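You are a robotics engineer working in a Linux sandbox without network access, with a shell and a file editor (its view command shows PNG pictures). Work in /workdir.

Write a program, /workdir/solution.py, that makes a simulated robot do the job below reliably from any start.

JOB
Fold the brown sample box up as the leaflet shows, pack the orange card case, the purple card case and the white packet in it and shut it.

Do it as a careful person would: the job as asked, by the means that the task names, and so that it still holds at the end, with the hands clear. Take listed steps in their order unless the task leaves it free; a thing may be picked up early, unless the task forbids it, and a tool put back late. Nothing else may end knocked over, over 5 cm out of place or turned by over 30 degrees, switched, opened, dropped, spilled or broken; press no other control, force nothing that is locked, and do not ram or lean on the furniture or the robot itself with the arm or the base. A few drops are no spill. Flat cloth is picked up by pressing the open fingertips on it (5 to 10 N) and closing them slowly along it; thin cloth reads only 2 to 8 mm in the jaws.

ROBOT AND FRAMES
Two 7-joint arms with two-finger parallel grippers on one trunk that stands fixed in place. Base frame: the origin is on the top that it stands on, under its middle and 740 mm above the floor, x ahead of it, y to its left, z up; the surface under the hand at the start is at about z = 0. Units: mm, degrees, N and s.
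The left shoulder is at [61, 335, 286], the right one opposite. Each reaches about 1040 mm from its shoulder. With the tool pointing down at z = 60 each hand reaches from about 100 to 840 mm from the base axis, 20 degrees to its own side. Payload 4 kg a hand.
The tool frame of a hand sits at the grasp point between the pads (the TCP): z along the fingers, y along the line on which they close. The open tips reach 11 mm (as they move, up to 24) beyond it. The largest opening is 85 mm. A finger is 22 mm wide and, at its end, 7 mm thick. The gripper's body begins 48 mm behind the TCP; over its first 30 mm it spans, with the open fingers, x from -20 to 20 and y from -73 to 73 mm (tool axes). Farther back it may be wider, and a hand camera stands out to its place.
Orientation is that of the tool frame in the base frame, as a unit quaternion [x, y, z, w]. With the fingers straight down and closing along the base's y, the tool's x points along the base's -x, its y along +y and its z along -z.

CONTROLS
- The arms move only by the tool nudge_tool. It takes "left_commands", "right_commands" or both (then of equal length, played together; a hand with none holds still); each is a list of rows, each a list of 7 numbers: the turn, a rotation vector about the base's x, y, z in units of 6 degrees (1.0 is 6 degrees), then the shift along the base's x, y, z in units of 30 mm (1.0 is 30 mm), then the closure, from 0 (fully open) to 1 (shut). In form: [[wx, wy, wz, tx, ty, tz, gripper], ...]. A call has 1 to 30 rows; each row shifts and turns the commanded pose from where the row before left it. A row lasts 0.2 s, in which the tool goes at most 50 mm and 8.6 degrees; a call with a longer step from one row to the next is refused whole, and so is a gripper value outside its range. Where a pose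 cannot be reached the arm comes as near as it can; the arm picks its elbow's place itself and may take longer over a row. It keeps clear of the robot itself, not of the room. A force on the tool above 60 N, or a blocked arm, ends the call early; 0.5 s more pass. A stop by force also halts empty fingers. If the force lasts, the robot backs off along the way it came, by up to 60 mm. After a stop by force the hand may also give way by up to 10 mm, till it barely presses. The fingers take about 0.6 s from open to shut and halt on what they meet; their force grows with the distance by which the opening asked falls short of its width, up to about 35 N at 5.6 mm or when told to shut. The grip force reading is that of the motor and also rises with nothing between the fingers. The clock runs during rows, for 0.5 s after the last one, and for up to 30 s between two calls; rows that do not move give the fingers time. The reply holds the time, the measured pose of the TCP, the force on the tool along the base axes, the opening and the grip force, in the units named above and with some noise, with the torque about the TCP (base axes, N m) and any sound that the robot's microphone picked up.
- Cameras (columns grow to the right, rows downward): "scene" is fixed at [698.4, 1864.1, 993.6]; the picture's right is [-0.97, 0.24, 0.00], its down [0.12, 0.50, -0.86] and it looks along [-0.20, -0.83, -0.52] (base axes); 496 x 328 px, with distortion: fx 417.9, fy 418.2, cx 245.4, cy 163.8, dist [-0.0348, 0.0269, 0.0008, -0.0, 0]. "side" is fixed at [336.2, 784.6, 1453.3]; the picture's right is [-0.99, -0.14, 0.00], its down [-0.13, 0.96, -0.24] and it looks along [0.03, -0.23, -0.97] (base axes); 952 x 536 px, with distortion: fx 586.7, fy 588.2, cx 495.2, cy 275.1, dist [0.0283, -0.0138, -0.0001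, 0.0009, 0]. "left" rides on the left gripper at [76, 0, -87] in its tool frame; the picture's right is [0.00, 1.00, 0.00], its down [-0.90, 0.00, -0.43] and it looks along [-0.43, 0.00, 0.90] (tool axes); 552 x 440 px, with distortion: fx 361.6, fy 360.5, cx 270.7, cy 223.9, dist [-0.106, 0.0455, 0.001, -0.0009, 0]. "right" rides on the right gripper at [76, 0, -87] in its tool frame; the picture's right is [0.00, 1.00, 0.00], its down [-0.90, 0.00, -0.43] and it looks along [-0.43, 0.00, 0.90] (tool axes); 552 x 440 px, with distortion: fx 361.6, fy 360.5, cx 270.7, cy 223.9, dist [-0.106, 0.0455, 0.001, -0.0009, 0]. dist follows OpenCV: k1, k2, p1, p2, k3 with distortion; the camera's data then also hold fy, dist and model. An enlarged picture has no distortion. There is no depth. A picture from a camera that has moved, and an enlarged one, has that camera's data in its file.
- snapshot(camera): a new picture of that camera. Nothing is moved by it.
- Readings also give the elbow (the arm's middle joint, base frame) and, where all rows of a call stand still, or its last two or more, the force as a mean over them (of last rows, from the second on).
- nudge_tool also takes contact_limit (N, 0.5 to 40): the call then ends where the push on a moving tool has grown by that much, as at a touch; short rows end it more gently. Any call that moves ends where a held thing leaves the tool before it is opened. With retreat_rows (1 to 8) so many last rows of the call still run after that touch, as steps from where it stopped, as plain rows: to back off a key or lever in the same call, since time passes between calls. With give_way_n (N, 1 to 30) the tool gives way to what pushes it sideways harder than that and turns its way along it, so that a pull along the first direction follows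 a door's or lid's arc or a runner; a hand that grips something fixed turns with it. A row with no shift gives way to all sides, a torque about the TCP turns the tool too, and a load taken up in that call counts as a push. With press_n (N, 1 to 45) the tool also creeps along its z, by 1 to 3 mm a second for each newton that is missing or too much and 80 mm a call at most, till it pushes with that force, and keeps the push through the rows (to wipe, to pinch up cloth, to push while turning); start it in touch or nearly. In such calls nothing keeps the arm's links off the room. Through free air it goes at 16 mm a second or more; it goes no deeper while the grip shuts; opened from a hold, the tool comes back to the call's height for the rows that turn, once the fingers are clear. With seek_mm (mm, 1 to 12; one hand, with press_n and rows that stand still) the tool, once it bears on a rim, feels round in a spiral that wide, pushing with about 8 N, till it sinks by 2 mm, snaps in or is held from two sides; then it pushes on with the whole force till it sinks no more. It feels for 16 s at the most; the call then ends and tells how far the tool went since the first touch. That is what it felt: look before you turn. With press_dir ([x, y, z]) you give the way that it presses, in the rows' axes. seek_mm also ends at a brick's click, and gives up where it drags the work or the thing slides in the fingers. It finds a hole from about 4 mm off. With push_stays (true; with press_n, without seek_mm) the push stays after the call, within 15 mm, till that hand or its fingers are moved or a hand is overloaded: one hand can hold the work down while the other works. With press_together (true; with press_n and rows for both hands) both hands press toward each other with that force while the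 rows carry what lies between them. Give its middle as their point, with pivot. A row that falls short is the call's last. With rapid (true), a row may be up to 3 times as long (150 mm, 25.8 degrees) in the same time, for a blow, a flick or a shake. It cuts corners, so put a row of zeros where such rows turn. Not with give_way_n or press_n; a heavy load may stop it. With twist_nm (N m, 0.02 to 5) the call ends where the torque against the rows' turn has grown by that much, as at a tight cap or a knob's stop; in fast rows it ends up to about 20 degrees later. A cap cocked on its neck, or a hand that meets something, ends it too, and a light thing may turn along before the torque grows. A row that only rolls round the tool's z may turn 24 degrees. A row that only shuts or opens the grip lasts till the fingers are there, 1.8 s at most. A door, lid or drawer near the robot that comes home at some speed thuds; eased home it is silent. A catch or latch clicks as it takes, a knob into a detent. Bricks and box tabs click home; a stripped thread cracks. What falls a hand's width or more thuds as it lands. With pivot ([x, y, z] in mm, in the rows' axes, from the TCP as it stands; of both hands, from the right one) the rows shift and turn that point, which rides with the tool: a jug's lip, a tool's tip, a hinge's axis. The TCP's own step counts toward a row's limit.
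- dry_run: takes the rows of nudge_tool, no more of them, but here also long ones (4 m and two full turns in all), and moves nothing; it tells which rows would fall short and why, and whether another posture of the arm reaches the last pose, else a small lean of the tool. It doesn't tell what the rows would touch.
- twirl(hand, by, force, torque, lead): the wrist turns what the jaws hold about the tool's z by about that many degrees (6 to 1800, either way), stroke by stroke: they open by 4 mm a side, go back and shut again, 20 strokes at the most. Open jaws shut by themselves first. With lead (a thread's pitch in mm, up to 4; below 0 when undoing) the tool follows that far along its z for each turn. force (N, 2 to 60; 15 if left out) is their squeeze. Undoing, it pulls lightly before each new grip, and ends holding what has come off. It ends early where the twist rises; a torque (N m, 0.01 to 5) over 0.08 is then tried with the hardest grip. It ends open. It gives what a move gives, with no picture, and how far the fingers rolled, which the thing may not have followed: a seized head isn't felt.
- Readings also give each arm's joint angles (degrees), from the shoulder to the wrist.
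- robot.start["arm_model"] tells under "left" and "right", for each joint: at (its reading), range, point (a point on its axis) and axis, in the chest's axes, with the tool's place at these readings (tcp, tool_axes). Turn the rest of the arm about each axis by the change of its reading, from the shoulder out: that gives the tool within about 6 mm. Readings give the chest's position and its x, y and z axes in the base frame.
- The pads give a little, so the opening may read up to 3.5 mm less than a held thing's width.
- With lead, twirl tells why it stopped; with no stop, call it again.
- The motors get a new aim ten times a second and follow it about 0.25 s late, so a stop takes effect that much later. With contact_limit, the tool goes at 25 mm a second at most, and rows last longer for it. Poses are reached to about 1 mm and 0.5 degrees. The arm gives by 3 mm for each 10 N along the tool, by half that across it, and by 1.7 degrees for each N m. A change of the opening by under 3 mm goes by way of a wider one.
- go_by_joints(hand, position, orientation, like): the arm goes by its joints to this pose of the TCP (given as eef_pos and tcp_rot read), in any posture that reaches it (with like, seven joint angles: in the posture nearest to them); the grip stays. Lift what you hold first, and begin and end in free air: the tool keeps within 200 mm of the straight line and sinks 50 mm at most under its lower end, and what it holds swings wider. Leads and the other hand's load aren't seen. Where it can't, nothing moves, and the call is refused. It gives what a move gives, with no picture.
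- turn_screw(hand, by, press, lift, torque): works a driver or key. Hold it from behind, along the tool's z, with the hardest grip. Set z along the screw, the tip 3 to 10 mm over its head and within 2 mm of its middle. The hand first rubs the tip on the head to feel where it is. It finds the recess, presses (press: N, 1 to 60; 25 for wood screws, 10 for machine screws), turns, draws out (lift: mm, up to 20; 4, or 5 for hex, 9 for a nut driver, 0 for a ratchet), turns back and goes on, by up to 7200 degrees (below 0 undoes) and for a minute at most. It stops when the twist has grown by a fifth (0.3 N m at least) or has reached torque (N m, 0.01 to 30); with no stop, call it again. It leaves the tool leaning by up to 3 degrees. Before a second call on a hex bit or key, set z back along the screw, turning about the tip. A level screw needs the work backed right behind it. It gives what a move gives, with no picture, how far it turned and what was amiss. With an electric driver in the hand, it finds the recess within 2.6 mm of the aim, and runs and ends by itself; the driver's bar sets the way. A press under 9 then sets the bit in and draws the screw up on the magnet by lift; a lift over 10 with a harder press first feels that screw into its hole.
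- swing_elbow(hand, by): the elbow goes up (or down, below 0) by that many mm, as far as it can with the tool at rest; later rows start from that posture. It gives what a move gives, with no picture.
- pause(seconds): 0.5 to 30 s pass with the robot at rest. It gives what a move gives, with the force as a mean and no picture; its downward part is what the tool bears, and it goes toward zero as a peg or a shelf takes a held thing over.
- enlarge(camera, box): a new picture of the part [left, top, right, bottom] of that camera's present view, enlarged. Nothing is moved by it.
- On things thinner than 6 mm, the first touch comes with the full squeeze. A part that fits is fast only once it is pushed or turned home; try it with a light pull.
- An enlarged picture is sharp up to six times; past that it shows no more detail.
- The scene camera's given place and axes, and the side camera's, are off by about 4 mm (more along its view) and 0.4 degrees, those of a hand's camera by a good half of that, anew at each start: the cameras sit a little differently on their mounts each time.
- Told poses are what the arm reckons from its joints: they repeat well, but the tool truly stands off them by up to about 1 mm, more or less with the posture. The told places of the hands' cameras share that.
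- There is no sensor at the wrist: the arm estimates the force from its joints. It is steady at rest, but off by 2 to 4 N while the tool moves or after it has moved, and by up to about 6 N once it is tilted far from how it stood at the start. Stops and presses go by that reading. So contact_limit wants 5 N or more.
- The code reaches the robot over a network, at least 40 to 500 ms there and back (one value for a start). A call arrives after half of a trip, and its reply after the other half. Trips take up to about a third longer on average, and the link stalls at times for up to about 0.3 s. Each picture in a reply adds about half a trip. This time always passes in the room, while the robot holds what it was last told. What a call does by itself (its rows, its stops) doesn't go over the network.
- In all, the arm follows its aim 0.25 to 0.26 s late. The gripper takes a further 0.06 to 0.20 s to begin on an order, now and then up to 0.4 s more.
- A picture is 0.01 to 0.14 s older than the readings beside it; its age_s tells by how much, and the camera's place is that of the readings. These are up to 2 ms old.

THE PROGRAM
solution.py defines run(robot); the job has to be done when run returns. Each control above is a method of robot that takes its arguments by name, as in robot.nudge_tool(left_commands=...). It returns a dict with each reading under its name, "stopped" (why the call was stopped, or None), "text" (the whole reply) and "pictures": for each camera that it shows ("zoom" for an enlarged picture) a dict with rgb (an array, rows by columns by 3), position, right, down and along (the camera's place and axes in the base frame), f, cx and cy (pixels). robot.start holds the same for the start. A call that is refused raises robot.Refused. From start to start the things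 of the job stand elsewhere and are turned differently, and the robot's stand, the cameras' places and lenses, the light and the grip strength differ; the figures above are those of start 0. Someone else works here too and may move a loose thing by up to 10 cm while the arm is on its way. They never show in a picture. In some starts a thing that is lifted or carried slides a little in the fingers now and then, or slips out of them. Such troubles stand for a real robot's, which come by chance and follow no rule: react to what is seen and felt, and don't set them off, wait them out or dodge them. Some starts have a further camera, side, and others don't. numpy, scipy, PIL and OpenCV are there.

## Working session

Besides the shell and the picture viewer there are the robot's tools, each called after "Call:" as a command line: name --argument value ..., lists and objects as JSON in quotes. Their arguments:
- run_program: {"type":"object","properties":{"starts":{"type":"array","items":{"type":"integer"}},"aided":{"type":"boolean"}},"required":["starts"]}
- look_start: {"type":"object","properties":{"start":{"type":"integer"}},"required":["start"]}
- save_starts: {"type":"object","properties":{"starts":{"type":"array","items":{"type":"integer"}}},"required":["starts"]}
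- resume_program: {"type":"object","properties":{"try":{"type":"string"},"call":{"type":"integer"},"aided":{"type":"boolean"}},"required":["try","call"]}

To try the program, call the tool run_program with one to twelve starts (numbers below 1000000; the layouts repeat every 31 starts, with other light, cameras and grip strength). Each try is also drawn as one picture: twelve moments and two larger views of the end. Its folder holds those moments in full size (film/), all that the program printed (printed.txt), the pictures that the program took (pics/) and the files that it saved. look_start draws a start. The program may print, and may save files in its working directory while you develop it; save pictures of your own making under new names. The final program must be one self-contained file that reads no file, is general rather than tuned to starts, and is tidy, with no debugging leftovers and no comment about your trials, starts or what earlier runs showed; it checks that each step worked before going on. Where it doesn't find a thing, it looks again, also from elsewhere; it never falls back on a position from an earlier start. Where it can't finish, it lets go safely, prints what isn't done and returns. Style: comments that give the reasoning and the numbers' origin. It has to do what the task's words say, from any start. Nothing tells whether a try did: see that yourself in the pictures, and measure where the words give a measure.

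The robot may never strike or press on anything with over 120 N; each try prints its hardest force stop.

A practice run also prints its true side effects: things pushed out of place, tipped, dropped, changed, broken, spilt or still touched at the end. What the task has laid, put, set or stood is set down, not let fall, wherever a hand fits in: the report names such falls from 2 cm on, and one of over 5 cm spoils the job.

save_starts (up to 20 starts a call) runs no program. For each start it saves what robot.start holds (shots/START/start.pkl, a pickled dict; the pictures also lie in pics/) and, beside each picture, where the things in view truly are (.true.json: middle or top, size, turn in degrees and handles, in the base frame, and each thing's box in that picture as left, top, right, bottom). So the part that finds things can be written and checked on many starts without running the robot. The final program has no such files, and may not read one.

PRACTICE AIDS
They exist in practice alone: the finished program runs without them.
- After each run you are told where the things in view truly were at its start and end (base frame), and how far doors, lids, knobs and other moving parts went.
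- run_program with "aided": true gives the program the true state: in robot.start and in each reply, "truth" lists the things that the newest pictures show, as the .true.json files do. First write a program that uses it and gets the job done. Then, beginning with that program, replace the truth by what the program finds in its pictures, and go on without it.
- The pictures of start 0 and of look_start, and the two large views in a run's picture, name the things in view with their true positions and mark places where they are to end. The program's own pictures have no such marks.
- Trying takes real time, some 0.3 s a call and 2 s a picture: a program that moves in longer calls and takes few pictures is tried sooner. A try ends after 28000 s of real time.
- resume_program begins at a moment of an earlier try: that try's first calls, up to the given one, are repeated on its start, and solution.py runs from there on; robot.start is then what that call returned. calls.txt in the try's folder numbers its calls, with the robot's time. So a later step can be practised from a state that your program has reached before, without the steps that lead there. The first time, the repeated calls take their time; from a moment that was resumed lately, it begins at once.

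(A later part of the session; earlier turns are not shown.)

```bash
cd /workdir; cat src/f_strokes.py; cat src/e_plan.py
```

```text
# ---------------------------------------------------------------- the folding strokes (box frame)

def facing_pose(point, facing, axes, push=NO_PUSH):
    """The shut fingers, touching this point with the rim that looks along `facing`."""
    facing = unit(facing - axes[:, 2] * (axes[:, 2] @ facing))
    return Pose.of_tip(point - tip_extent(axes, facing) * facing, axes, push=push)


def linked(corners):
    """A path through (pose, mm per row) pairs."""
    way = [corners[0][0]]
    for pose, step in corners[1:]:
        way += between(way[-1], pose, step)
    return way


def lifting_way(hinge, away, length, torque, push, rest, axes, handed):
    """Raises a panel that lies flat. No finger gets under it, so one corner of the fingertips
    pushes on the cut edge and lifts it a few mm by friction while the tool rolls. That leaves the
    other corner below the edge; a small twist hands the edge over to that corner's flank, from
    which it cannot slip off. `torque` (N mm) is what the crease takes, `handed` is 1 or -1."""
    width = 2 * tip_extent(axes, np.cross(Z, away))
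    overlap = 5.5
    roll, twist = np.degrees(np.arcsin(overlap / width)), np.degrees(np.arcsin(1.8 / width))
    handover = np.degrees(np.arcsin((overlap + 0.045 * length) / length))

    def at(angle, force, rolled, twisted, below):
        radial, square = cos(angle) * away + sin(angle) * Z, cos(angle) * Z - sin(angle) * away
        tool = turn(handed * rolled * roll * away) @ turn(handed * twisted * twist * Z) @ axes
        corner = hinge + length * radial + CARD / 2 * (Z - square) + (tip_extent(tool, Z) - below) * Z
        bending = torque / length * np.interp(angle, (0, 15, 22, 45), (0, 1, 1, 0.65))
        return facing_pose(corner, -away, tool, bending * square - force * radial)

    if length * sin(rest) > 12:
        # The edge stands high enough for the flank to meet it at once.
        touch = at(min(rest, 90), 0, 0, 0, 9)
        beside = touch.shifted((12 + length / 15) * away)
        way = linked([(beside.lifted_to(max(HOVER, beside.tip[2] + 30)), 0), (beside, 25), (touch, 8)])
        return way + [at(angle, push * np.interp(angle, (18, 60), (1, 0)), 0, 0, 9) for angle in np.arange(90, rest, -6)[::-1]]

    # The fingers bear lightly on the table till the push has built up, or they would ride over the edge.
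    # So they would with more than about 13 N on the corner; the full push comes after the handover.
    gentle = 10.5
    pushing = at(0, gentle, 0, 1, 0)
    beside = pushing.shifted(7 * away)
    way = linked([(beside.lifted_to(HOVER), 0), (beside.lifted_to(12), 32), (beside.pushing(-3 * Z), 5), (pushing.pushing(-2 * away - 3 * Z), 3),
                  (pushing.pushing(pushing.push - 3 * Z), 3), (pushing, 2)])
    way += [at(handover * t, gentle, t, 1, overlap * t) for t in (0.25, 0.5, 0.75, 1)]
    way += [at(handover, gentle, 1, twisted, overlap) for twisted in (1, 0.3, -0.3, -1)] + [at(handover, push, 1, -1, overlap)]
    for angle in np.linspace(handover, 90, 13 + int(length / 20))[1:]:
        fading = np.interp(angle, (25, 65), (1, 0))
        way.append(at(angle, push * np.interp(angle, (18, 60), (1, 0)), fading, -fading, np.interp(angle, (42, 90), (overlap, overlap + 1.5))))
    return way


def overfolding_way(hinge, away, radius, end, force, axes, presses):
    """Presses a standing panel on inward to `end` degrees and lets it come back, so many times."""
    def at(angle, push):
        outward = sin(angle) * away - cos(angle) * Z
        face = hinge + CARD / 2 * (Z + outward) + radius * (cos(angle) * away + sin(angle) * Z)
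        return facing_pose(face, -away, axes, -push * outward)

    way = [at(angle, force) for angle in np.linspace(98, end, round((end - 90) / 8))]
    way = (way + [way[-1]] * 2 + [at(angle, 0) for angle in np.arange(end - 20, 60, -20)] + [at(84, 0)]) * presses
    return way[:-1] + between(way[-2], way[-2].shifted(6 * away).lifted_to(HOVER), 30)


def square_tools(away):
    """Upright tools that meet an edge with a flat face of the fingers, for either way of rolling."""
    return [(downward(bearing(away) + quarter), handed) for quarter in (0, 90, 180, 270) for handed in (1, -1)]


def flap_ways(hinge, away, length, torque, push, rest, end, force, presses=1):
    return [lifting_way(hinge, away, length, torque, push, rest, axes, handed)
            + overfolding_way(hinge, away, length - 7, end, force, axes, presses)
            for axes, handed in square_tools(away)]


def braced(press, away):
    """The holding hand's push. The table grips with 0.42 of it; leaning on the box with a quarter
    of it, against the other hand's push to come, makes that 0.67."""
    return press * (0.25 * away - Z)


def side_stroke(side, folds):
    """A crease springs back to about 0.63 * (furthest angle - 20 degrees), and a little less far with
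    each press. The ears, bent back by the floor, stop a side near 150 degrees; three presses leave
    it nearly upright, as the roll needs it. Past upright an ear would catch in a slot,
    so from there the side is pushed back from within."""
    s, name = SIDES[side], side + " side"
    hinge, rest = np.array([s * HALF_X, 0, 0]), folds[name]
    if rest > 90:
        away, ways = -s * X, flap_ways(hinge, -s * X, WALL, 100, 5, 180 - rest, 98, 2)
    else:
        away, ways = s * X, flap_ways(hinge, s * X, WALL, 220, 12, rest, 165, 8, 3 if rest < 70 else 1)
    holds = [(s * x, y, CARD) for x in (-55, -20, 15) for y in (-25, 0, 25)]
    return Stroke(name, folds, ways, holds, braced(28, away), [{name: 90}, {name: 137}],
                  {name: 85, side + " front ear": -33, side + " back ear": -33}, {name: 80}, most=92)


def ear_stroke(side, end, folds):
    """The fingers sweep round the ear's crease, which leans with the side, to 160 degrees."""
    s, e = SIDES[side], {"front": -1, "back": 1}[end]
    name = f"{side} {end} ear"
    lean = folds[side + " side"]
    height = 16.0

    def way(axes):
        def at(angle):
            box = Box(0, 0, 0, {side + " side": lean, name: angle})
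            low, top = box.on_panel(name, [(s * 125, e * (EAR_Y + 34)), (s * 164.7, e * (EAR_Y + 34))], 0)
            low = low + (top - low) * np.clip((height - low[2]) / (top[2] - low[2]), 0, 1)
            outward = unit(-box.placing(name)[0][:, 2] * (1, 1, 0))
            touched = max(low, top, key=lambda point: point @ outward)
            return facing_pose(touched * (1, 1, 0) + height * Z, -outward, axes)

        first = min(folds[name], 30)
        beside = at(first).shifted(s * 14 * X)
        path = linked([(beside.lifted_to(HOVER), 0), (beside, 25), (beside, 8), (at(first), 8)])
        path += [at(angle) for angle in np.arange(160, first, -10)[::-1]] + [at(160)] * 2 + [at(angle) for angle in (135, 110, 85, 65)]
        return path + between(path[-1], path[-1].lifted_to(HOVER), 30)

    holds = [(s * x, -e * y, CARD) for x in (-70, -35, 0) for y in (-25, 0, 25)]
    holds += [(x, y, CARD) for x in (-60, 0, 60) for y in (95, 160)]
    return Stroke(name, folds, [way(downward(camera)) for camera in range(0, 360, 45)], holds, -28 * Z, [{name: 90}],
                  {name: 80, side + " side": lean - 8 * (end == "front")}, {name: 64})


def on_inner_wall(x, wall, top, inner, radius):
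    """A point of the inner wall's outer face, `radius` from its crease, and the outward normal there."""
    box = Box(0, 0, 0, {"front wall": wall, "wall top": top, "inner wall": inner})
    return box.on_panel("inner wall", (x, FRONT_CREASE - TOP - radius), 0), -box.placing("inner wall")[0][:, 2]


def kinking_way(x, axes):
    """Pushes the upright panel on. The sides stop the front wall near 98 degrees, so the wall
    top's crease yields. Going further would jam the panel on the ears; the hand leaves instead."""
    way = []
    for folds in ((83, 12, 11), (89, 12, 11), (95, 13, 12), (98, 19, 13), (98, 26, 14), (98, 34, 14), (98, 42, 14), (98, 50, 14)):
        face, outward = on_inner_wall(x, *folds, 35)
        way.append(facing_pose(face, Y, axes, -9 * outward))
    last = way[-1].shifted(0 * Z)
    return way + linked([(way[-1], 0), (last.shifted(14 * Z - 5 * Y), 8), (last.shifted(32 * Z - 35 * Y), 12), (last.shifted(55 * Z - 65 * Y), 20)])


def front_wall_stroke(folds):
    """Front wall, wall top and inner wall go up as one panel, by the edge between the tabs."""
    rest = folds["front wall"] + (folds["wall top"] + folds["inner wall"]) / 2
    ways = [lifting_way(np.array([x, -HALF_Y, 0]), -Y, WALL + TOP + INNER, 400, 13, rest, axes, handed) + kinking_way(x, axes)
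            for x in (-25, 0, 25) for axes, handed in square_tools(-Y) if abs(axes[1, 1]) > 0.5]
    holds = [(x, y, CARD) for x in (-70, -35, 0, 35, 70) for y in (15, 35)]
    return Stroke("front wall", folds, ways, holds, braced(33, -Y), [{"front wall": 90}], {"front wall": 52, "wall top": 20}, {"front wall": 44, "wall top": 10})


def rolling_way(wall, roll, camera):
    """The fingertips' end face carries the inner wall's edge over, with the front wall kept near
    70 degrees, till the panel lies level on the ears. Pressed down there, it tips over their top
    edge and draws the front wall up. It is pushed home against them, and a press on the wall top
    clicks the tabs into their slots."""
    def at(tip, push, lean):
        return Pose.of_tip(np.array(tip, float), downward(camera, lean * Y), push=push)

    def on_edge(wall, slope, push, lean):
        top = min(slope - wall - 10, 95)
        return at(on_inner_wall(0, wall, top, slope - wall - top, INNER + np.interp(slope, (120, 170), (0.5, 5.5)))[0], push, lean)

    first = wall + roll
    if first < 205:
        touch = on_edge(wall, first, NO_PUSH, np.interp(first, (110, 190), (-12, 15)))
        way = linked([(touch.shifted(25 * Z), 0), (touch.shifted(4 * Z), 12), (touch.pushing((0, 2, -11)), 4)])
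        for slope in np.arange(178, first + 4, -8)[::-1]:
            way.append(on_edge(np.interp(slope, (min(first + 15, 149), 150, 178), (wall, 72, 70)), slope,
                               (0, np.interp(slope, (90, 150, 180), (5, 2, -2)), np.interp(slope, (90, 140), (-11, -8))),
                               np.interp(slope, (110, 190), (-12, 15))))
    else:
        way = linked([(at((0, -32, HOVER), NO_PUSH, 15), 0), (at((0, -32, 52), NO_PUSH, 15), 12)])
    # Places of the fingertips (y, z), forces (y, z) and lean as the panel gives way.
    for y, z, outward, down, lean in ((-32, 47, 3, 10, 15), (-33, 42, 4, 16, 15), (-35, 36, 8, 19, 15), (-38, 29, 10, 12, 15),
                                      (-42, 20, 9, 4, 15), (-42, 5, 8, 5, 5)):
        way += between(way[-1], at((0, y, z), (0, -outward, -down), lean), 3.5)
    # The tabs scrape hard over the floor. So the panel is pushed at its very edge, and borne
    # upward till the tabs are over their slots.
    home = at((0, -54, 4.5), (0, -23, 5), 5)
    clear = at((0, -35, 16), NO_PUSH, 8)
    top = at((0, -67, WALL + CARD), NO_PUSH, 0)
    pressed = top.pushing(-28 * Z)
    return way + linked([(way[-1], 0), (home, 3.5), (home, 1), (home, 1), (home.pushing(-2 * Z), 4), (clear, 8),
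                         (clear.lifted_to(66), 20), (top.shifted(18 * Z), 20), (top.shifted(2 * Z), 8), (pressed, 4), (pressed, 1),
                         (top.shifted(2 * Z), 7), (top.lifted_to(HOVER + 10), 20)])[1:]


def roll_stroke(folds):
    """The hold lies in line with the outward push, so that the box cannot turn about it."""
    ways = [rolling_way(folds["front wall"], folds["wall top"] + folds["inner wall"], camera) for camera in (90, -90)]
    holds = [(0, y, CARD) for y in (55, 95, 140, 185)]
    return Stroke("inner wall", folds, ways, holds, (0, 12, -40), [{"front wall": 90}], SQUARED, {"front wall": 80}, clicks=2)


def back_wall_stroke(folds):
    """Lifting the long lid would bend the wrong crease. So the back wall is pinned instead and the
    tray tipped up by a side: that breaks the wall's crease and leaves the lid's end off the table."""
    def tipped(pose, angle):
        hinge = np.array([0, HALF_Y, CARD / 2])
        return Pose.of_tip(hinge + turn(-angle * X) @ (pose.tip - hinge), turn(-angle * X) @ pose.axes)

    ways = []
    for s, camera, lean in itertools.product((-1, 1), (90, -90), (-30, -15)):
        grip = Pose.of_tip(np.array([s * HALF_X, -5, 20.0]), downward(camera, lean * Y))
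        wide = grip.opened(30)
        arc = [tipped(grip, angle) for angle in np.arange(0, 55, 6)]
        ways.append(linked([(wide.lifted_to(HOVER), 0), (wide, 20)]) + [grip] * 4 + arc + arc[::-1] + [wide] * 3
                    + between(wide, wide.lifted_to(HOVER), 25))
    return Stroke("back wall", folds, ways, [(x, 102, CARD) for x in (-45, 0, 45)], -30 * Z, [{}],
                  {"back wall": 9, "lid": 5}, {"back wall": 5, "lid": 2})


def wing_stroke(side, folds):
    """Pressed nearly flat on the lid, a wing comes to rest upright, as it must to pass inside the side."""
    s, name = SIDES[side], side + " lid wing"
    ways = flap_ways(np.array([s * LID_X, 197, 0]), s * X, FLAP, 200, 13, folds[name], 177, 5)
    holds = [(s * x, y, CARD) for x in (-55, -20, 15) for y in (170, 195, 220)]
    return Stroke(name, folds, ways, holds, braced(32, s * X), [{name: 90}], {name: 89}, {name: 85})


def flap_stroke(folds):
    """The box has no catch: the flap's spring against the inner wall is what keeps the lid down.
    So it is bent no further than tucking it in takes, and comes to rest near 50 degrees."""
    ways = flap_ways(np.array([0, FLAP_CREASE, 0]), Y, FLAP, 330, 17, folds["lid flap"], 106, 8.25)
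    holds = [(x, y, CARD) for x in (-15, 0, 15) for y in (132, 150)]
    return Stroke("lid flap", folds, ways, holds, braced(36, Y), [{"lid flap": 90}], {"lid flap": 51}, {"lid flap": 38})


def behind_lid(wall, lid, radius, axes):
    """The fingers pushing the lid on: with their flank on its end, or on the flap if that is met
    first, while it leans back over them; then with their rim on its outer face."""
    box = Box(0, 0, 0, {"back wall": wall, "lid": lid})
    upright = bearing(-axes[1:, 2])
    end, spot = box.on_panel("lid", [(0, FLAP_CREASE + 1), (0, LID_CREASE + radius)], 0)
    flap = max(0.0, FLAP * sin(upright - 68 - (wall + lid) / 2)) * Y
    point = end + flap + min(LID - radius, end[2] - 8) * axes[:, 2] if wall + lid < upright else spot
    return facing_pose(point, -Y, axes, 300 / max(radius, 25) * box.placing("lid")[0][:, 2])


def lowered(folds):
    """The lid's angle at which the flap is taken in hand; it is lower already on a second try."""
    return np.clip(folds["lid"] + 16, 63, 70)


def raising_legs(folds, camera, lean):
    """One hand's part in shutting the box: it raises the back wall, brings the lid over, and then
    pins it beside its crease: lightly while the flap is bent against the lid's spring, then hard
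    enough to take that spring away. Till the wall stands, the fingers go slowly and keep to the lid's end.
    Else the wall lags behind, and the lid bends over and jams its wings on the ears. So would a lid that is
< truncated lines 256-267 >
...p[2]) + 25), 0), (beside, 25), (touch, 8)])
    rising += [raising(angle) for angle in np.arange(90, wall, -1.6)[::-1]]
    rising += [behind_lid(90, angle, min(inmost, np.interp(angle, (38, 57), (far, 85))), axes) for angle in np.arange(57, bent, -1.6)[::-1]]
    rising += between(rising[-1], behind_lid(90, max(57, bent), near, axes), 8)
    over = behind_lid(90, low, near, axes)
    pin = facing_pose(Box(0, 0, 0, {"back wall": 90, "lid": low}).on_panel("lid", (0, LID_CREASE + 10), 0), -Y, downward(camera))
    pinning = linked([(over, 0), (over.shifted(8 * Z + 5 * Y), 5), (pin.shifted(14 * Z + 3 * Y), 14), (pin.shifted(3 * Z), 5), (pin.pushing(-8 * Z), 4)])
    leaving = linked([(pin, 0), (pin.shifted(6 * Z), 4), (pin.shifted(50 * Z + 70 * Y), 25)])
    return [rising, between(rising[-1], over, 4), pinning, between(pinning[-1], pin.pushing(-24 * Z), 4), leaving]


def tucking_legs(folds, camera, lean):
    """The other hand's part: it pins the front wall's outer edge, leaning out from under the flap, and
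    stays till the lid is so low that the box cannot shoot away. Then it tucks the flap in and presses the lid flush."""
    def on_flap(lid, flap, force):
        """Pushed on its face, a flap that is little bent slips away and the lid goes down instead.
        So the fingers' end first pushes on its edge, nearly in line with the lid."""
        box = Box(0, 0, 0, {"back wall": 90, "lid": lid, "lid flap": flap})
        slope = lid + flap - 90
        leaning = np.interp(slope, (48, 76), (lean, 15))
        axes, push = downward(camera, -leaning * Y), -force * box.placing("lid")[0][:, 1]
        edge, face = box.on_panel("lid flap", [(0, FLAP_CREASE + FLAP), (0, FLAP_CREASE + FLAP - TIP_X)], 0)
        return Pose.of_tip(edge, axes, push=push) if slope < leaning else facing_pose(face, Y, axes, push)

    tuck = 105                              # the flap's edge clears the inner wall from 97 degrees on, and it lags by 8
    hold = Pose.of_tip(np.array([0, -HALF_Y - 1, WALL + CARD]), downward(camera, -lean * Y))
    low, rest = lowered(folds), min(folds["lid flap"], 75)
    waiting = on_flap(low - 6, rest, 0).shifted(16 * Z - 20 * Y)
    off = linked([(hold, 0), (hold.shifted(4 * Z), 5), (hold.shifted(6 * Z - 55 * Y), 15), (waiting, 25)])
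    touching = linked([(waiting, 0), (on_flap(low, rest, 0).shifted(8 * Z - 8 * Y), 12), (on_flap(low + 0.5, rest + 4, 2), 4)])
    bending = [on_flap(np.interp(flap, (60, tuck), (low, max(low, 66))), flap, 5) for flap in np.arange(tuck, rest + 6, -7)[::-1]]
    tucks = [on_flap(lid, flap, 5) for lid, flap in ((70, tuck), (72, tuck), (74, tuck), (77, tuck - 2))]
    free = tucks[-1].shifted(-13 * Y)
    lid = pressing_pose(np.array([0, -47, WALL + CARD + 0.5]), free.axes)
    tucking = linked([(bending[-1], 0), *((pose, 4) for pose in tucks), (free, 3), (free.shifted(45 * Z), 15),
                      (lid.shifted(47 * Z), 15), (lid.shifted(32 * Z), 10), (lid.shifted(15 * Z), 4)])
    flush, top = (pressing_pose(np.array([0, y, WALL + CARD + 0.5]), downward(camera)) for y in (-47, -68))
    pressing = linked([(tucking[-1], 0), (flush, 3), (flush, 1), (flush.shifted(9 * Z), 5), (top.shifted(9 * Z), 12), (top.shifted(2 * Z), 5)])
    pressing += linked([(pressing[-1], 0), (top.pushing(-24 * Z), 4), (top.shifted(3 * Z), 6), (top.shifted(50 * Z), 20)])
    return [[hold], off, touching, bending, tucking, pressing]


# Neither hand turns its knuckles toward the flap, which would catch in them.
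CLOSING_CAMERAS = (45, 90, 135, -45, -90, -135)


def closing_duet(folds):
    return Duet("lid", folds, [raising_legs(folds, camera, lean) for lean in (18, 4) for camera in CLOSING_CAMERAS],
                [tucking_legs(folds, camera, 42) for camera in CLOSING_CAMERAS], (0, 7, -27), {"back wall": 90, "lid": 57})


def reopening_way(camera):
    """The leaning fingers rise close before the front wall. A flap that has come down outside
    it rides up on their flank, till the wings are free of the sides and the lid springs open."""
    axes = downward(camera, -42 * Y)
    edges = [Box(0, 0, 0, {"back wall": 90, "lid": lid, "lid flap": 47}).on_panel("lid flap", (0, FLAP_CREASE + FLAP)) for lid in range(86, 40, -3)]
    arc = [facing_pose(edge + 9 * axes[:, 2], Y + Z, axes) for edge in edges]
    beside = arc[0].shifted(-28 * Y)
    return linked([(beside.lifted_to(HOVER), 0), (beside, 20), (arc[0], 7)]) + arc + between(arc[-1], arc[-1].shifted(-50 * Y), 20)


# The leaflet's steps up to the packing.
STEPS = ([functools.partial(side_stroke, side) for side in SIDES]
         + [functools.partial(ear_stroke, side, "front") for side in SIDES] + [front_wall_stroke, roll_stroke]
         + [functools.partial(ear_stroke, side, "back") for side in SIDES] + [back_wall_stroke]
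         + [functools.partial(wing_stroke, side) for side in SIDES] + [flap_stroke])
SHUT = {"back wall": 87, "lid": 93, "lid flap": 85}
# How else the shutting may end: the flap outside the front wall or on top of it, or the lid sprung open.
AJAR = [dict(zip(SHUT, angles)) for angles in ((86, 84, 25), (84, 73, 30), (88, 79, 88), (18, 33, 54), (50, 50, 40))]

# ---------------------------------------------------------------- sharing a fold between the hands

HOVER = 75.0                     # height of the fingertips before and after a stroke
AMPLE = 35.0                     # more clearance than this counts for nothing


def rating(free, awkward):
    """A clearance, less a cost for leaning and rolling the tool that counts where room is ample."""
    return free - awkward * np.clip(free / AMPLE, 0, 1)


def key_poses(way):
    """A few poses that stand for a path when its clearance is reckoned."""
    traits = np.array([[*pose.tcp, *(100 * pose.axes.ravel()), *pose.push] for pose in way])
    chosen, apart = [], np.full(len(way), math.inf)
    for i in range(len(way)):
        if apart[i] > 32 or i == len(way) - 1:
            chosen.append(way[i])
            apart = np.minimum(apart, np.linalg.norm(traits - traits[i], axis=1))
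    return chosen


class Paths:
    """The key poses of several paths in the box's frame, as arrays."""

    def __init__(self, ways):
        keys = [key_poses(way) for way in ways]
        self.owner = np.repeat(np.arange(len(keys)), [len(poses) for poses in keys])
        self.firsts = np.flatnonzero(np.diff(self.owner, prepend=-1))
        self.tcp, self.axes, self.tip, self.push = (np.array([getattr(pose, name) for poses in keys for pose in poses])
                                                    for name in ("tcp", "axes", "tip", "push"))
        self.gap = max(pose.gap for poses in keys for pose in poses)

    def reach(self, hand, box, room, least):
        """For the paths on which this hand keeps that much freedom: {number: (freedom, awkwardness, the arm's balls)}"""
        tcp, axes = box.point(self.tcp), box.axes @ self.axes
        # Fingers that come down beside the table would catch on its edge.
        on_table = np.where(self.tip[:, 2] < CARD, -outside(tcp, room.table) - 5, AMPLE)
        free = np.min([arm_posture(hand, tcp, axes)[2], strength(hand, tcp, self.push), on_table], axis=0)
        kept = (np.minimum.reduceat(free, self.firsts) > least)[self.owner]
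        if not kept.any():
            return {}
        balls = arm_shape(hand, tcp[kept], axes[kept], self.gap)[0]
        free[kept] = np.minimum(free[kept], room.gaps(balls))
        free = np.minimum.reduceat(free, self.firsts)
        rolls = wrap(bearing(axes[self.firsts, :, 0]) - bearing(tcp[self.firsts] - SHOULDER[hand]))
        return {i: (free[i], 0.02 * abs(rolls[i]), balls[self.owner[kept] == i]) for i in np.flatnonzero(free > least)}


def thinned(balls):
    """One ball of each group that nearly coincides."""
    balls = balls.reshape(-1, 4)
    return balls[np.unique(np.round(balls / 12) @ (1e6, 1e3, 1, 1e9), return_index=True)[1]]


def pressing_pose(point, axes):
    """The shut fingers touching a level face at this point."""
    return Pose.of_tip(point + tip_extent(axes, Z) * Z, axes)


LEANS = [np.zeros(3)] + [size * level(side) for size in (14, 28, 40) for side in range(0, 360, 45)]
HOLDING_TOOLS = np.array([downward(camera, lean) for camera in range(0, 360, 45) for lean in LEANS])


class Share:
    """Which hand works, where the other one presses, and the paths that they take in turn."""

    def __init__(self, score, worker=None, hold=None, legs=()):
        self.score, self.worker, self.hold, self.legs = score, worker, hold, legs


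class Stroke:
    """One fold, in the box's frame. `ways` are the paths that the working hand may take, `holds` the
    points where the other one may pin the box with its `push`. `stages` are the folds on the way,
    `leaves` those that it should leave, and `least` those that must be reached, in their sum, with
    none over `most`. `clicks` is the number of tabs that must have been heard to go home."""

    def __init__(self, name, folds, ways, holds, push, stages, leaves, least, most=math.inf, clicks=0):
        self.name, self.ways, self.leaves, self.least, self.most, self.clicks = name, ways, leaves, least, most, clicks
        self.folds, self.paths, self.push = folds, Paths(ways), np.array(push, float)
        self.tips = np.repeat(np.array(holds, float), len(HOLDING_TOOLS), axis=0)
        self.axes = np.tile(HOLDING_TOOLS, (len(holds), 1, 1))
        self.tcp = self.tips + 4 * Z - tip_reach(0) * self.axes[:, :, 2]
        self.leaning = 0.2 * np.degrees(np.arccos(-self.axes[:, 2, 2]))

        # How clear each hold is of the card and of the working hand does not depend on the box's place.
        holding = hand_balls(self.tcp, self.axes)
        box = Box(0, 0, 0, folds).pinned(holds[0][1])
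        card = np.vstack([box.folded(stage).cloud() for stage in stages])
        clear = gaps(holding[:, :GRIPPER], thinned(as_balls(card[card[:, 2] > CARD + 6]))) + 15
        working = hand_balls(self.paths.tcp, self.paths.axes, self.paths.gap)
        self.clear = [np.minimum(clear, gaps(holding, thinned(working[self.paths.owner == i])) + 8) for i in range(len(ways))]

    def done(self, folds, clicks, slack):
        return (sum(folds[name] - angle for name, angle in self.least.items()) >= -slack
                and max(folds[name] for name in self.least) <= self.most + slack and (clicks >= self.clicks or slack >= 3))

    def share(self, box, room, held=None, least=0.0, enough=math.inf):
        """The roomiest way to do it that scores above `least`, or the first one that scores `enough`.
        `held` is (hand, pose) of a hold that may be kept."""
        best = Share(least)
        for worker in HANDS:
            holder = OTHER[worker]
            paths = self.paths.reach(worker, box, room, best.score)
            if not paths:
                continue
            tcp, axes = box.point(self.tcp), box.axes @ self.axes
            freedom = strength(holder, tcp, self.push)
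            if freedom.max() <= best.score:
                continue
            freedom = np.minimum(freedom, arm_posture(holder, tcp, axes)[2])
            awkward = self.leaning + 0.02 * np.abs(wrap(bearing(axes[:, :, 0]) - bearing(tcp - SHOULDER[holder])))
            if held and held[0] == holder:
                # A hold that stays keeps the box where it was measured.
                apart = np.linalg.norm(box.point(self.tips) - held[1].tip, axis=1) + 100 * np.abs(axes - held[1].axes).max(axis=(1, 2))
                awkward[apart < 15] -= 8
            for i, (free, cost, balls) in sorted(paths.items(), key=lambda path: -rating(*path[1][:2])):
                frees = np.minimum(np.minimum(freedom, self.clear[i]), free)
                hope = rating(frees, awkward + cost)
                order = np.argsort(-hope)[:np.count_nonzero(hope > best.score)]
                # The likeliest holds first, then a sample of the rest.
                for batch in (order[:24], order[24::max(1, len(order) // (72 if enough < math.inf else 400))]):
                    if len(batch) and hope[batch[0]] > best.score:
                        holding = arm_shape(holder, tcp[batch], axes[batch])[0]
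                        scores = rating(np.min([frees[batch], room.gaps(holding), gaps(holding, thinned(balls)) + 8], axis=0), awkward[batch] + cost)
                        if scores.max() > best.score:
                            hold = batch[scores.argmax()]
                            best = Share(scores.max(), worker, pressing_pose(self.tips[hold], self.axes[hold]), [self.ways[i]])
                            if best.score >= enough:
                                return best
        return best if best.worker else Share(0.0)


class Duet:
    """A fold in which the hands take turns. `leading` and `answering` are the choices for each,
    as lists of paths; an answer begins with the pose that pins the box, clear of the `stage`."""

    def __init__(self, name, folds, leading, answering, push, stage):
        self.name, self.folds, self.push, self.stage = name, folds, np.array(push, float), stage
        self.parts = [(choices, Paths(sum(choices, []))) for choices in (leading, answering)]

    @staticmethod
    def choices(hand, part, box, room, least):
        choices, paths = part
        reach = paths.reach(hand, box, room, least)
        for number, legs in enumerate(choices):
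            found = [reach.get(number * len(legs) + i) for i in range(len(legs))]
            if all(found):
                yield [balls for _, _, balls in found], min(free for free, _, _ in found), found[0][1], legs

    def share(self, box, room, held=None, least=0.0, enough=math.inf):
        best = Share(least)
        card = box.folded(self.stage).cloud()
        card = as_balls(card[card[:, 2] > WALL + 15])
        for worker in HANDS:
            leads = list(self.choices(worker, self.parts[0], box, room, best.score))
            answers = [(balls, min(free, gaps(balls[0][:, :GRIPPER], card).min() + 20), cost, legs)
                       for balls, free, cost, legs in self.choices(OTHER[worker], self.parts[1], box, room, best.score)] if leads else []
            pairs = [(min(lead[1], answer[1]), lead[2] + answer[2], lead, answer) for lead in leads for answer in answers]
            for free, cost, lead, answer in sorted(pairs, key=lambda pair: -rating(*pair[:2])):
                turns = [answer[0][0], *itertools.chain(*zip(lead[0], answer[0][1:]))]
                for waiting, moving in zip(turns, turns[1:]):
                    if rating(free, cost) > best.score:
                        free = min(free, gaps(moving, waiting[-1]).min() + 8)
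                if rating(free, cost) > best.score:
                    best = Share(rating(free, cost), worker, answer[3][0][0], list(itertools.chain(*zip(lead[3], answer[3][1:]))))
                    if best.score >= enough:
                        return best
        return best if best.worker else Share(0.0)
```

```bash
cd /workdir; cat src/k_eyes.py; cat dev/dev.py
```

```text
# ---------------------------------------------------------------- keeping track of the things

CREASES = list(PANELS)
ANY_YAW = np.arange(0, 360, 4)
FEW_POINTS = 12                  # of an item's rim; fewer tell nothing
Fit = collections.namedtuple("Fit", "thing spread cameras support")


def better(*fits):
    return max(filter(None, fits), key=lambda fit: fit.support.merit)


class Eyes:
    """Takes pictures and finds the box, its folds and the items in them."""

    def __init__(self, hands):
        self.hands = hands
        self.whole = hands.robot.start["pictures"]
        self.tables = {camera: table_colour(picture) for camera, picture in self.whole.items()}
        self.cameras = Cameras(self.whole)
        self.unsure = np.zeros(len(CREASES))        # how far each fold may be off, in degrees

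    def view(self, camera, picture):
        view = View(camera, picture, self.tables[camera])
        self.cameras.correct([view])
        view.hide_balls(np.vstack([MAST_BALLS, BASE_BALLS] + [self.hands.shape(hand)[GRIPPER * (hand == camera):] for hand in HANDS]))
        if camera in HANDS:
            view.hide_fingers(self.hands.measured(camera))
        return view

    def take(self, points=None):
        """A view from each camera. Those that stand fixed are enlarged round the points, if there are any."""
        self.cameras = self.cameras.spread_out()
        views = []
        for camera, whole in self.whole.items():
            if camera in HANDS or points is None:
                picture = self.hands.call("snapshot", camera=camera)["pictures"][camera]
            else:
                frame = View(camera, whole, self.tables[camera])
                pixels, margin = frame.pixels(points), 50 * frame.focus[0] / np.linalg.norm(frame.position - points.mean(axis=0))
                box = [*np.clip(pixels.min(axis=0) - margin, 0, frame.size - 40), *np.clip(pixels.max(axis=0) + margin, 40, frame.size)]
                picture = self.hands.call("enlarge", camera=camera, box=[int(value) for value in box])["pictures"]["zoom"]
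            views.append(self.view(camera, picture))
        return views

    def fit(self, thing, spread, views):
        thing, spread, cameras = self.cameras.fit(thing, np.array(spread, float), views)
        return Fit(thing, spread, cameras, Support(thing, views))

    def sweep(self, box, crease, views, fresh):
        """The box with one crease at the angle that the edges of all that hangs on it speak for most. The other
        panels' edges are spoken for. A crease that is not freshly folded moves only to where it is plainly seen."""
        number, now = CREASES.index(crease), box.folds[crease]
        views = [Edges(box, view, ~HANGS_ON[:, number]).used_up() for view in views]
        slack = np.zeros(3 + len(CREASES))
        slack[3 + number] = 3.0
        angles = np.array([now, *range(-54 if "ear" in crease else 0, 157 if "side" in crease else 115, 6)])
        merits = np.array([Support(box.folded({crease: angle}), views, HANGS_ON[:, number], slack).merit for angle in angles])
        merits -= np.minimum(np.abs(angles - now) / 10, 2)
        return box.folded({crease: angles[merits.argmax()]}) if fresh or merits.max() > 1 else box

    def find_box(self, views, guesses, folded, items, room=None):
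        """The box as the views show it, or None. The first of the `guesses` is the likeliest; the creases
        named in `folded` may be at any angle, and the others only creep. With `room`, it may lie anywhere."""
        views = [view.without(item.corners(3) for item in items) for view in views]
        box, loose = guesses[0], np.isin(CREASES, list(folded))
        creep = [0.4 if abs(angle) < 2 else 3.0 if crease in ("floor", "back wall", "lid") else 1.5 for crease, angle in box.folds.items()]
        folding = np.where(loose, 7.0, np.minimum(np.hypot(self.unsure, creep), 7.0))
        if box.rolled() and "inner wall" not in folded:
            box, folding = box.folded(SQUARED), np.where(np.isin(CREASES, list(SQUARED)), 0.7, folding)

        # First its place, by the panels that have not moved; someone may have pushed it by 100 mm.
        best = None if room else self.fit(box, [5, 5, 2, *folding], views)
        steady = ~HANGS_ON[:, loose].any(axis=1)
        if room or best.support.matched[steady].sum() < 0.65 * best.support.asked[steady].sum() + 3:
            self.cameras.correct(views)
            places = search(box, views, room, ANY_YAW, 10) if room else search(box, views, None, box.yaw + np.arange(-45, 46, 3), 6)
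            best = better(best, *(self.fit(place, [15, 15, 3, *folding], views) for place in places))

        # Then the folds: the fresh ones, and those that the pictures deny, since a finger may
        # have brushed them. The other guesses are tried if any panel is still denied after the first.
        for number, guess in enumerate(guesses):
            denied = (best.support.asked > 5) & (best.support.matched < 0.5 * best.support.asked)
            if number == 1 and not denied.any():
                break
            best.cameras.correct(views)
            guess = guess.at(*best.thing.origin[:2], best.thing.yaw) if number else best.thing
            swept = loose | denied & (folding > 1)
            for crease in itertools.compress(CREASES, swept):
                guess = self.sweep(guess, crease, views, crease in folded)
            if guess.folds != best.thing.folds:
                rival = self.fit(guess, [3, 3, 1, *np.where(swept, 7.0, folding)], views)
                best = rival if rival.support.merit > best.support.merit + 4 * bool(number) else best

        if best.support.asked.sum() < 25 or best.support.share < 0.6 or np.hypot(*best.spread[:2]) + 150 * math.radians(best.spread[2]) > 12:
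            return None
        self.cameras, self.unsure = best.cameras, best.spread[3:]
        return best.thing

    def find_item(self, views, item, box, room=None):
        """An item as the views show it: as it was if they do not show its place, and None if it is not to be found."""
        def unblocked(view):
            """The panels whose plane lies between the camera and the item may hide it."""
            (axes, origins), middle = box.placings, item.origin + item.size[2] / 2 * Z
            in_front = dot(view.position - origins, axes[:, :, 2]) * dot(middle - origins, axes[:, :, 2]) < 0
            return view.without(map(box.outline, itertools.compress(PANELS, in_front)))

        self.cameras.correct(views)
        here = None if room else self.fit(item, [4, 4, 4], list(map(unblocked, views)))
        if here and here.support.asked.sum() < FEW_POINTS:
            return item
        if here and here.support.share > 0.6:
            return here.thing
        there = better(*(self.fit(place, [6, 6, 8], views) for place in search(item, views, room, np.arange(0, 180, 12), 8 if room else 5)))
        if there.support.matched.sum() > FEW_POINTS and there.support.share > 0.7:
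            return there.thing
        return item if here and here.support.share > 0.4 else None

    def check_item(self, views, item):
        """A carried item as it is seen, or as it should be if the views do not tell."""
        fit = self.fit(item, [5, 5, 3], views)
        return fit.thing if fit.support.asked.sum() > FEW_POINTS and fit.support.share > 0.6 else item


def overhang(box, views):
    """How many points of the box's outline have more card a few mm beyond them."""
    count = 0
    for view in views:
        edges = Edges(box, view)
        beyond = view.pixels(edges.points + (4 + edges.grain)[:, None] * edges.across)
        count += (edges.weight * ~edges.fluted) @ view.sample(view.shows[BOX] & (view.hidden == 0), beyond)
    return count

# ---- development only
import builtins, os, pickle, time
def print(*a):
    with open('log.txt','a') as f: builtins.print(*a,file=f)
SH={'left side':'LS','right side':'RS','left front ear':'LFE','right front ear':'RFE','left back ear':'LBE','right back ear':'RBE','front wall':'FW','wall top':'WT','inner wall':'IW','back wall':'BW','lid':'LID','left lid wing':'LW','right lid wing':'RW','lid flap':'FL'}
LAST={}; NCALL=[0]; JOB=[None]; PICT={}
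_call=Hands.call
def call(self,name,**k):
    if name not in('snapshot','enlarge'): save_state()
    NCALL[0]+=1
    r=_call(self,name,**k)
    if name in('snapshot','enlarge'): PICT['truth']=r.get('truth',[])
    for l in r['text'].splitlines():
        if name!='swing_elbow' and any(w in l for w in('sound','heard','click','thud','short','stopped','leant','out of reach')): print('   TEXT',NCALL[0],l[:200])
    return r
Hands.call=call
def plain(o):
    if isinstance(o,(Pose,Frame,Room)) or type(o).__name__ in('Item','Share'): return {'__c':type(o).__name__,**{k:plain(v) for k,v in o.__dict__.items()}}
    if isinstance(o,dict): return {k:plain(v) for k,v in o.items()}
    if isinstance(o,(list,tuple)): return type(o)(plain(v) for v in o)
    return o
def save_state():
    j=JOB[0]
    if j is None: return
    os.makedirs('state',exist_ok=True)
    d={k:plain(v) for k,v in j.__dict__.items() if k not in('hands','eyes','itinerary')}
    pickle.dump((NCALL[0],plain(j.hands.aim),{**d,"__eyes":eyes_state(j.eyes),"__lead":j.hands.lead,"__clicks":j.hands.clicks}),open('state/%d.pkl'%NCALL[0],'wb'))
_init=Job.__init__
def init(j,robot):
    _init(j,robot); JOB[0]=j
    pickle.dump({k:v for k,v in robot.start.items()},open('start.pkl','wb'))
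Job.__init__=init
def begin(robot):
    if RESUME and len(robot.start.get('pictures') or {})<3:
        robot.start['pictures']={}
        for c in('scene','right','left','side'):
            try: robot.start['pictures'][c]=robot.snapshot(camera=c)['pictures'][c]
            except robot.Refused: pass
    j=Job(robot)
    if RESUME:
        def back(o):
            if isinstance(o,dict) and '__c' in o:
                x=object.__new__(globals()[o['__c']]); x.__dict__.update({k:back(v) for k,v in o.items() if k!='__c'}); return x
            if isinstance(o,dict): return {k:back(v) for k,v in o.items()}
            if isinstance(o,(list,tuple)): return type(o)(back(v) for v in o)
            return o
        key=min(RESUME,key=lambda k:sum(np.linalg.norm(pickle.loads(RESUME[k])[1][h]['tcp']-j.hands.aim[h].tcp) for h in HANDS)); j.key=key; print('resume',key)
        NCALL[0],aim,d=pickle.loads(RESUME[key]); d.pop('key',0); j.hands.aim=back(aim); j.hands.lead=d.pop("__lead",j.hands.lead); j.hands.clicks=d.pop("__clicks",0)
        e=d.pop('__eyes',None)
        if e: j.eyes.cameras=Cameras(e['names'],e['errors'],e['doubt']); j.eyes.unsure=e['unsure']; j.eyes.tables=e['tables']
        j.__dict__.update(back(d))
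    return j
def truth(j,cam=None):
    r=j.hands.call('snapshot',camera=cam) if cam else j.hands.reply
    return {t['name']:t for t in r.get('truth',[])}
def true_box(j,cam=None,old=None,T=None):
    T=T or truth(j,cam); b=T.get('brown sample box')
    if not b: return old
    folds=dict(old.folds) if old else {}
    folds.update({k:T['brown sample box '+k]['now'] for k in SH if 'brown sample box '+k in T})
    B=Box(*b['centre'][:2],b['yaw'],folds); A=[[0,0]];P=[b['centre'][:2]]
    PIV={'left side':(-121.5,0),'right side':(121.5,0),'front wall':(0,-71.5),'back wall':(0,71.5)}
    for k,q in PIV.items():
        if 'brown sample box '+k in T: A.append(q); P.append(T['brown sample box '+k]['pivot'][:2])
    if len(A)>2 and b['tilt']<3:
        A=np.array(A,float);P=np.array(P,float);a=A-A.mean(0);p=P-P.mean(0)
        yaw=math.degrees(math.atan2((a[:,0]*p[:,1]-a[:,1]*p[:,0]).sum(),(a*p).sum()))
        yaw=b['yaw']+np.clip(wrap(yaw-b['yaw']),-.5,.5)
        B=Box(*(P.mean(0)-turn(yaw*Z)[:2,:2]@A.mean(0)),yaw,folds)
    B.tilt=b['tilt']
    if b['tilt']>=3 and 'brown sample box back wall' in T:
        p=T['brown sample box back wall']['pivot']; B=Box(*(np.array(p[:2])-turn(b['yaw']*Z)[:2,:2]@(0,71.5)),b['yaw'],folds); B.tilt=b['tilt']
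    return B
def show(j,tag,cam=None,hands=HANDS):
    B=true_box(j,cam); H=j.hands
    o=f"[{NCALL[0]}] {tag}"+(f" t={H.reply['clock']:.0f}" if cam else '')
    if B:
        o+=(f" box {B.origin[:2].round(1).tolist()} y{B.yaw:.1f}" if cam else f" d{j.box.local(B.origin)[:2].round(1).tolist()} {wrap(B.yaw-j.box.yaw):.1f}")+(f" TILT{B.tilt}" if B.tilt else '')+' '+' '.join(f'{SH[k]}={v:.0f}' for k,v in B.folds.items() if (abs(v)>=1.5 if cam else abs(v-LAST.get(k,0))>=.7))
        LAST.update(B.folds)
    F=j.box
    for h in hands:
        m=H.measured(h)
        o+=f" | {h[0]} {F.local(m.tip).round(1).tolist()} f{(H.force(h)@F.axes).round().astype(int).tolist()}"+(f" g{m.gap:.1f}" if m.gap>.5 else '')
    print(o); save_state()
def brief(B): return f"box {B.origin[:2].round(1).tolist()} y{B.yaw:.1f} "+' '.join(f'{SH[k]}={v:.0f}' for k,v in B.folds.items() if k in SH and abs(v-LAST.get(k,0))>=2.5)
_view=Eyes.view
def view(self,camera,picture):
    v=_view(self,camera,picture); r=self.hands.reply
    v.record=(camera,{**picture,'rgb':cv2.imencode('.png',np.asarray(picture['rgb'])[...,:3],[cv2.IMWRITE_PNG_COMPRESSION,1])[1]},{k:x for k,x in r.items() if k.startswith(HANDS)})
    v.truth=PICT.get('truth',self.hands.robot.start.get('truth',[]))
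    return v
Eyes.view=view
def eyes_state(e): return dict(errors=e.cameras.errors,doubt=e.cameras.doubt,names=e.cameras.names,unsure=e.unsure,tables=e.tables)
def item_error(it,t):
    d=it.local(np.array([*t['centre'][:2],0]))
    return np.hypot(*d[:2]),wrap(2*(t['yaw']-it.yaw))/2
_see=Job.see
def see(j,views,names,outcomes=({},),anywhere=False):
    t0=time.process_time(); H=j.hands
    T={t['name']:t for v in views for t in v.truth}
    D=dict(views=[v.record for v in views],names=list(names),outcomes=outcomes,anywhere=anywhere,truth=T,eyes=copy.deepcopy(eyes_state(j.eyes)),
           prior=plain(dict(box=j.box,items=j.items,held=j.held,room=j.room,load=j.load)))
    was=dict(j.items); before=j.box
    missing=_see(j,views,names,outcomes,anywhere)
    B=true_box(j,None,j.box,T) if T else None
    D['after']=plain(dict(box=j.box,items=j.items,missing=missing)); D['true']=plain(B) if B is not j.box else None
    os.makedirs('looks',exist_ok=True); pickle.dump(D,open('looks/%04d.pkl'%NCALL[0],'wb'))
    o=f"[{NCALL[0]}] look t={H.reply['clock']:.0f} d{before.local(j.box.origin)[:2].round(1).tolist()} {wrap(j.box.yaw-before.yaw):.1f} "+brief(j.box); LAST.update({k:v for k,v in j.box.folds.items() if abs(v-LAST.get(k,0))>=2.5})
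    if anywhere: o+=' ANYWHERE'
    if missing: o+=f' MISSING {missing}'
    if D['true']:
        e=j.box.local(B.origin)[:2]; y=wrap(B.yaw-j.box.yaw)
        if np.hypot(*e)>1.5 or abs(y)>.6: o+=f' ERR{e.round(1).tolist()} {y:.1f}'
        o+=''.join(f' !{SH[k]}{j.box.folds[k]:.0f}/{v:.0f}' for k,v in B.folds.items() if k in SH and k not in("wall top","inner wall") and abs(v-j.box.folds[k])>7)
    for k,it in j.items.items():
        if k in was and moved(was[k],it,0)>4 and not packed(it,j.box): o+=f' {k[:3]}>{r1(it.origin[:2])}'
        if k in T:
            d,y=item_error(it,T[k])
            if d>2.5 or abs(y)>3: o+=f' !{k[:3]}{d:.0f}/{y:.0f}'
    if j.held: o+=' f'+str(r1(H.force(j.held[0])@j.box.axes))
    print(o+f' cpu {time.process_time()-t0:.0f}')
    return missing
Job.see=see
_check=Eyes.check_item
def check(e,views,item):
    r=_check(e,views,item); T={t['name']:t for v in views for t in v.truth}
    print(f'   carried d{item.local(r.origin)[:2].round(1).tolist()} {wrap(r.yaw-item.yaw):.1f}'+(' UNSEEN' if r is item else '')+(' err %.1f %.1f'%item_error(r,T[item.name])+f" z{T[item.name]['foot_top_z'][0]-item.origin[2]:.1f} tilt{T[item.name]['tilt']}" if item.name in T else ''))
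    pickle.dump(plain(item),open('looks/%04d.item'%NCALL[0],'wb'))
    return r
Eyes.check_item=check
def talk(cls,name,fmt,after=None):
    f=getattr(cls,name)
    def g(j,*a,**k):
        t=time.process_time()
        if fmt: print(f'[{NCALL[0]}] '+fmt(j,*a,**k))
        r=f(j,*a,**k)
        if after: print(f'[{NCALL[0]}] '+after(j,r,*a,**k)+f' cpu {time.process_time()-t:.0f}')
        return r
    setattr(cls,name,g)
def r1(v): return np.round(v).astype(int).tolist()
talk(Job,'prepare',lambda j,u:f'== {u.name}',lambda j,p,u:f'   plan {p.score:.0f} worker {p.worker} cam {bearing(p.legs[0][0].axes[:,0]):.0f} hold {r1(p.hold.tip)} z{np.round(p.hold.axes[:,2],2).tolist()}')
talk(Job,'back_off',lambda j,h:f'   BACK OFF {h} {j.hands.reply["stopped"]} at {r1(j.box.local(j.hands.measured(h).tip))} f{r1(j.hands.force(h)@j.box.axes)}')
talk(Job,'slide',lambda j,s:f'-- slide to {r1(s.target.origin[:2])} y{s.target.yaw:.0f} by {s.hand} at {r1(s.grip.tip)}')
talk(Job,'bring',lambda j,p,*a:f'-- carry {p.item.name} by {p.hand} s{p.score:.0f} from {r1(p.item.origin)} to {r1(p.target.origin)} y{p.target.yaw:.0f} z{np.round(p.grip.axes[:,2],2).tolist()}')
talk(Job,'make_way',lambda j,h,*a:f'   make way {h}')
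def trace(j,hand,way,n=2,start=0,end=None,cam='side'):
    H=j.hands; show(j,'ready',cam); way=[p.placed(j.box) for p in way][:end]
    if start: H.follow(hand,way[:start]); show(j,str(start),hands=[hand])
    for i in range(start,len(way),n):
        r=H.follow(hand,way[i:i+n]); p=way[i:i+n][-1]
        show(j,f"{i+n} aim {j.box.local(p.tip).round(1).tolist()} p{r1(p.push@j.box.axes)} lead {np.linalg.norm(H.lead[hand]):.0f} {(r or '')[:60]}",hands=[hand])
        if r: return r
def watchdog(limit):
    import threading,sys,traceback
    me=threading.get_ident()
    def bark():
        print('WATCHDOG',''.join(traceback.format_stack(sys._current_frames()[me])[-4:])); os._exit(3)
    t=threading.Timer(limit,bark); t.daemon=True; t.start()
real_run=run
def run(robot):
    import traceback
    watchdog(globals().get('LIMIT',900))
    try: main(robot)
    except Exception: print(traceback.format_exc()[-900:])
def fold_now(j,name): return truth(j).get('brown sample box '+name,{}).get('now',float('nan'))
```

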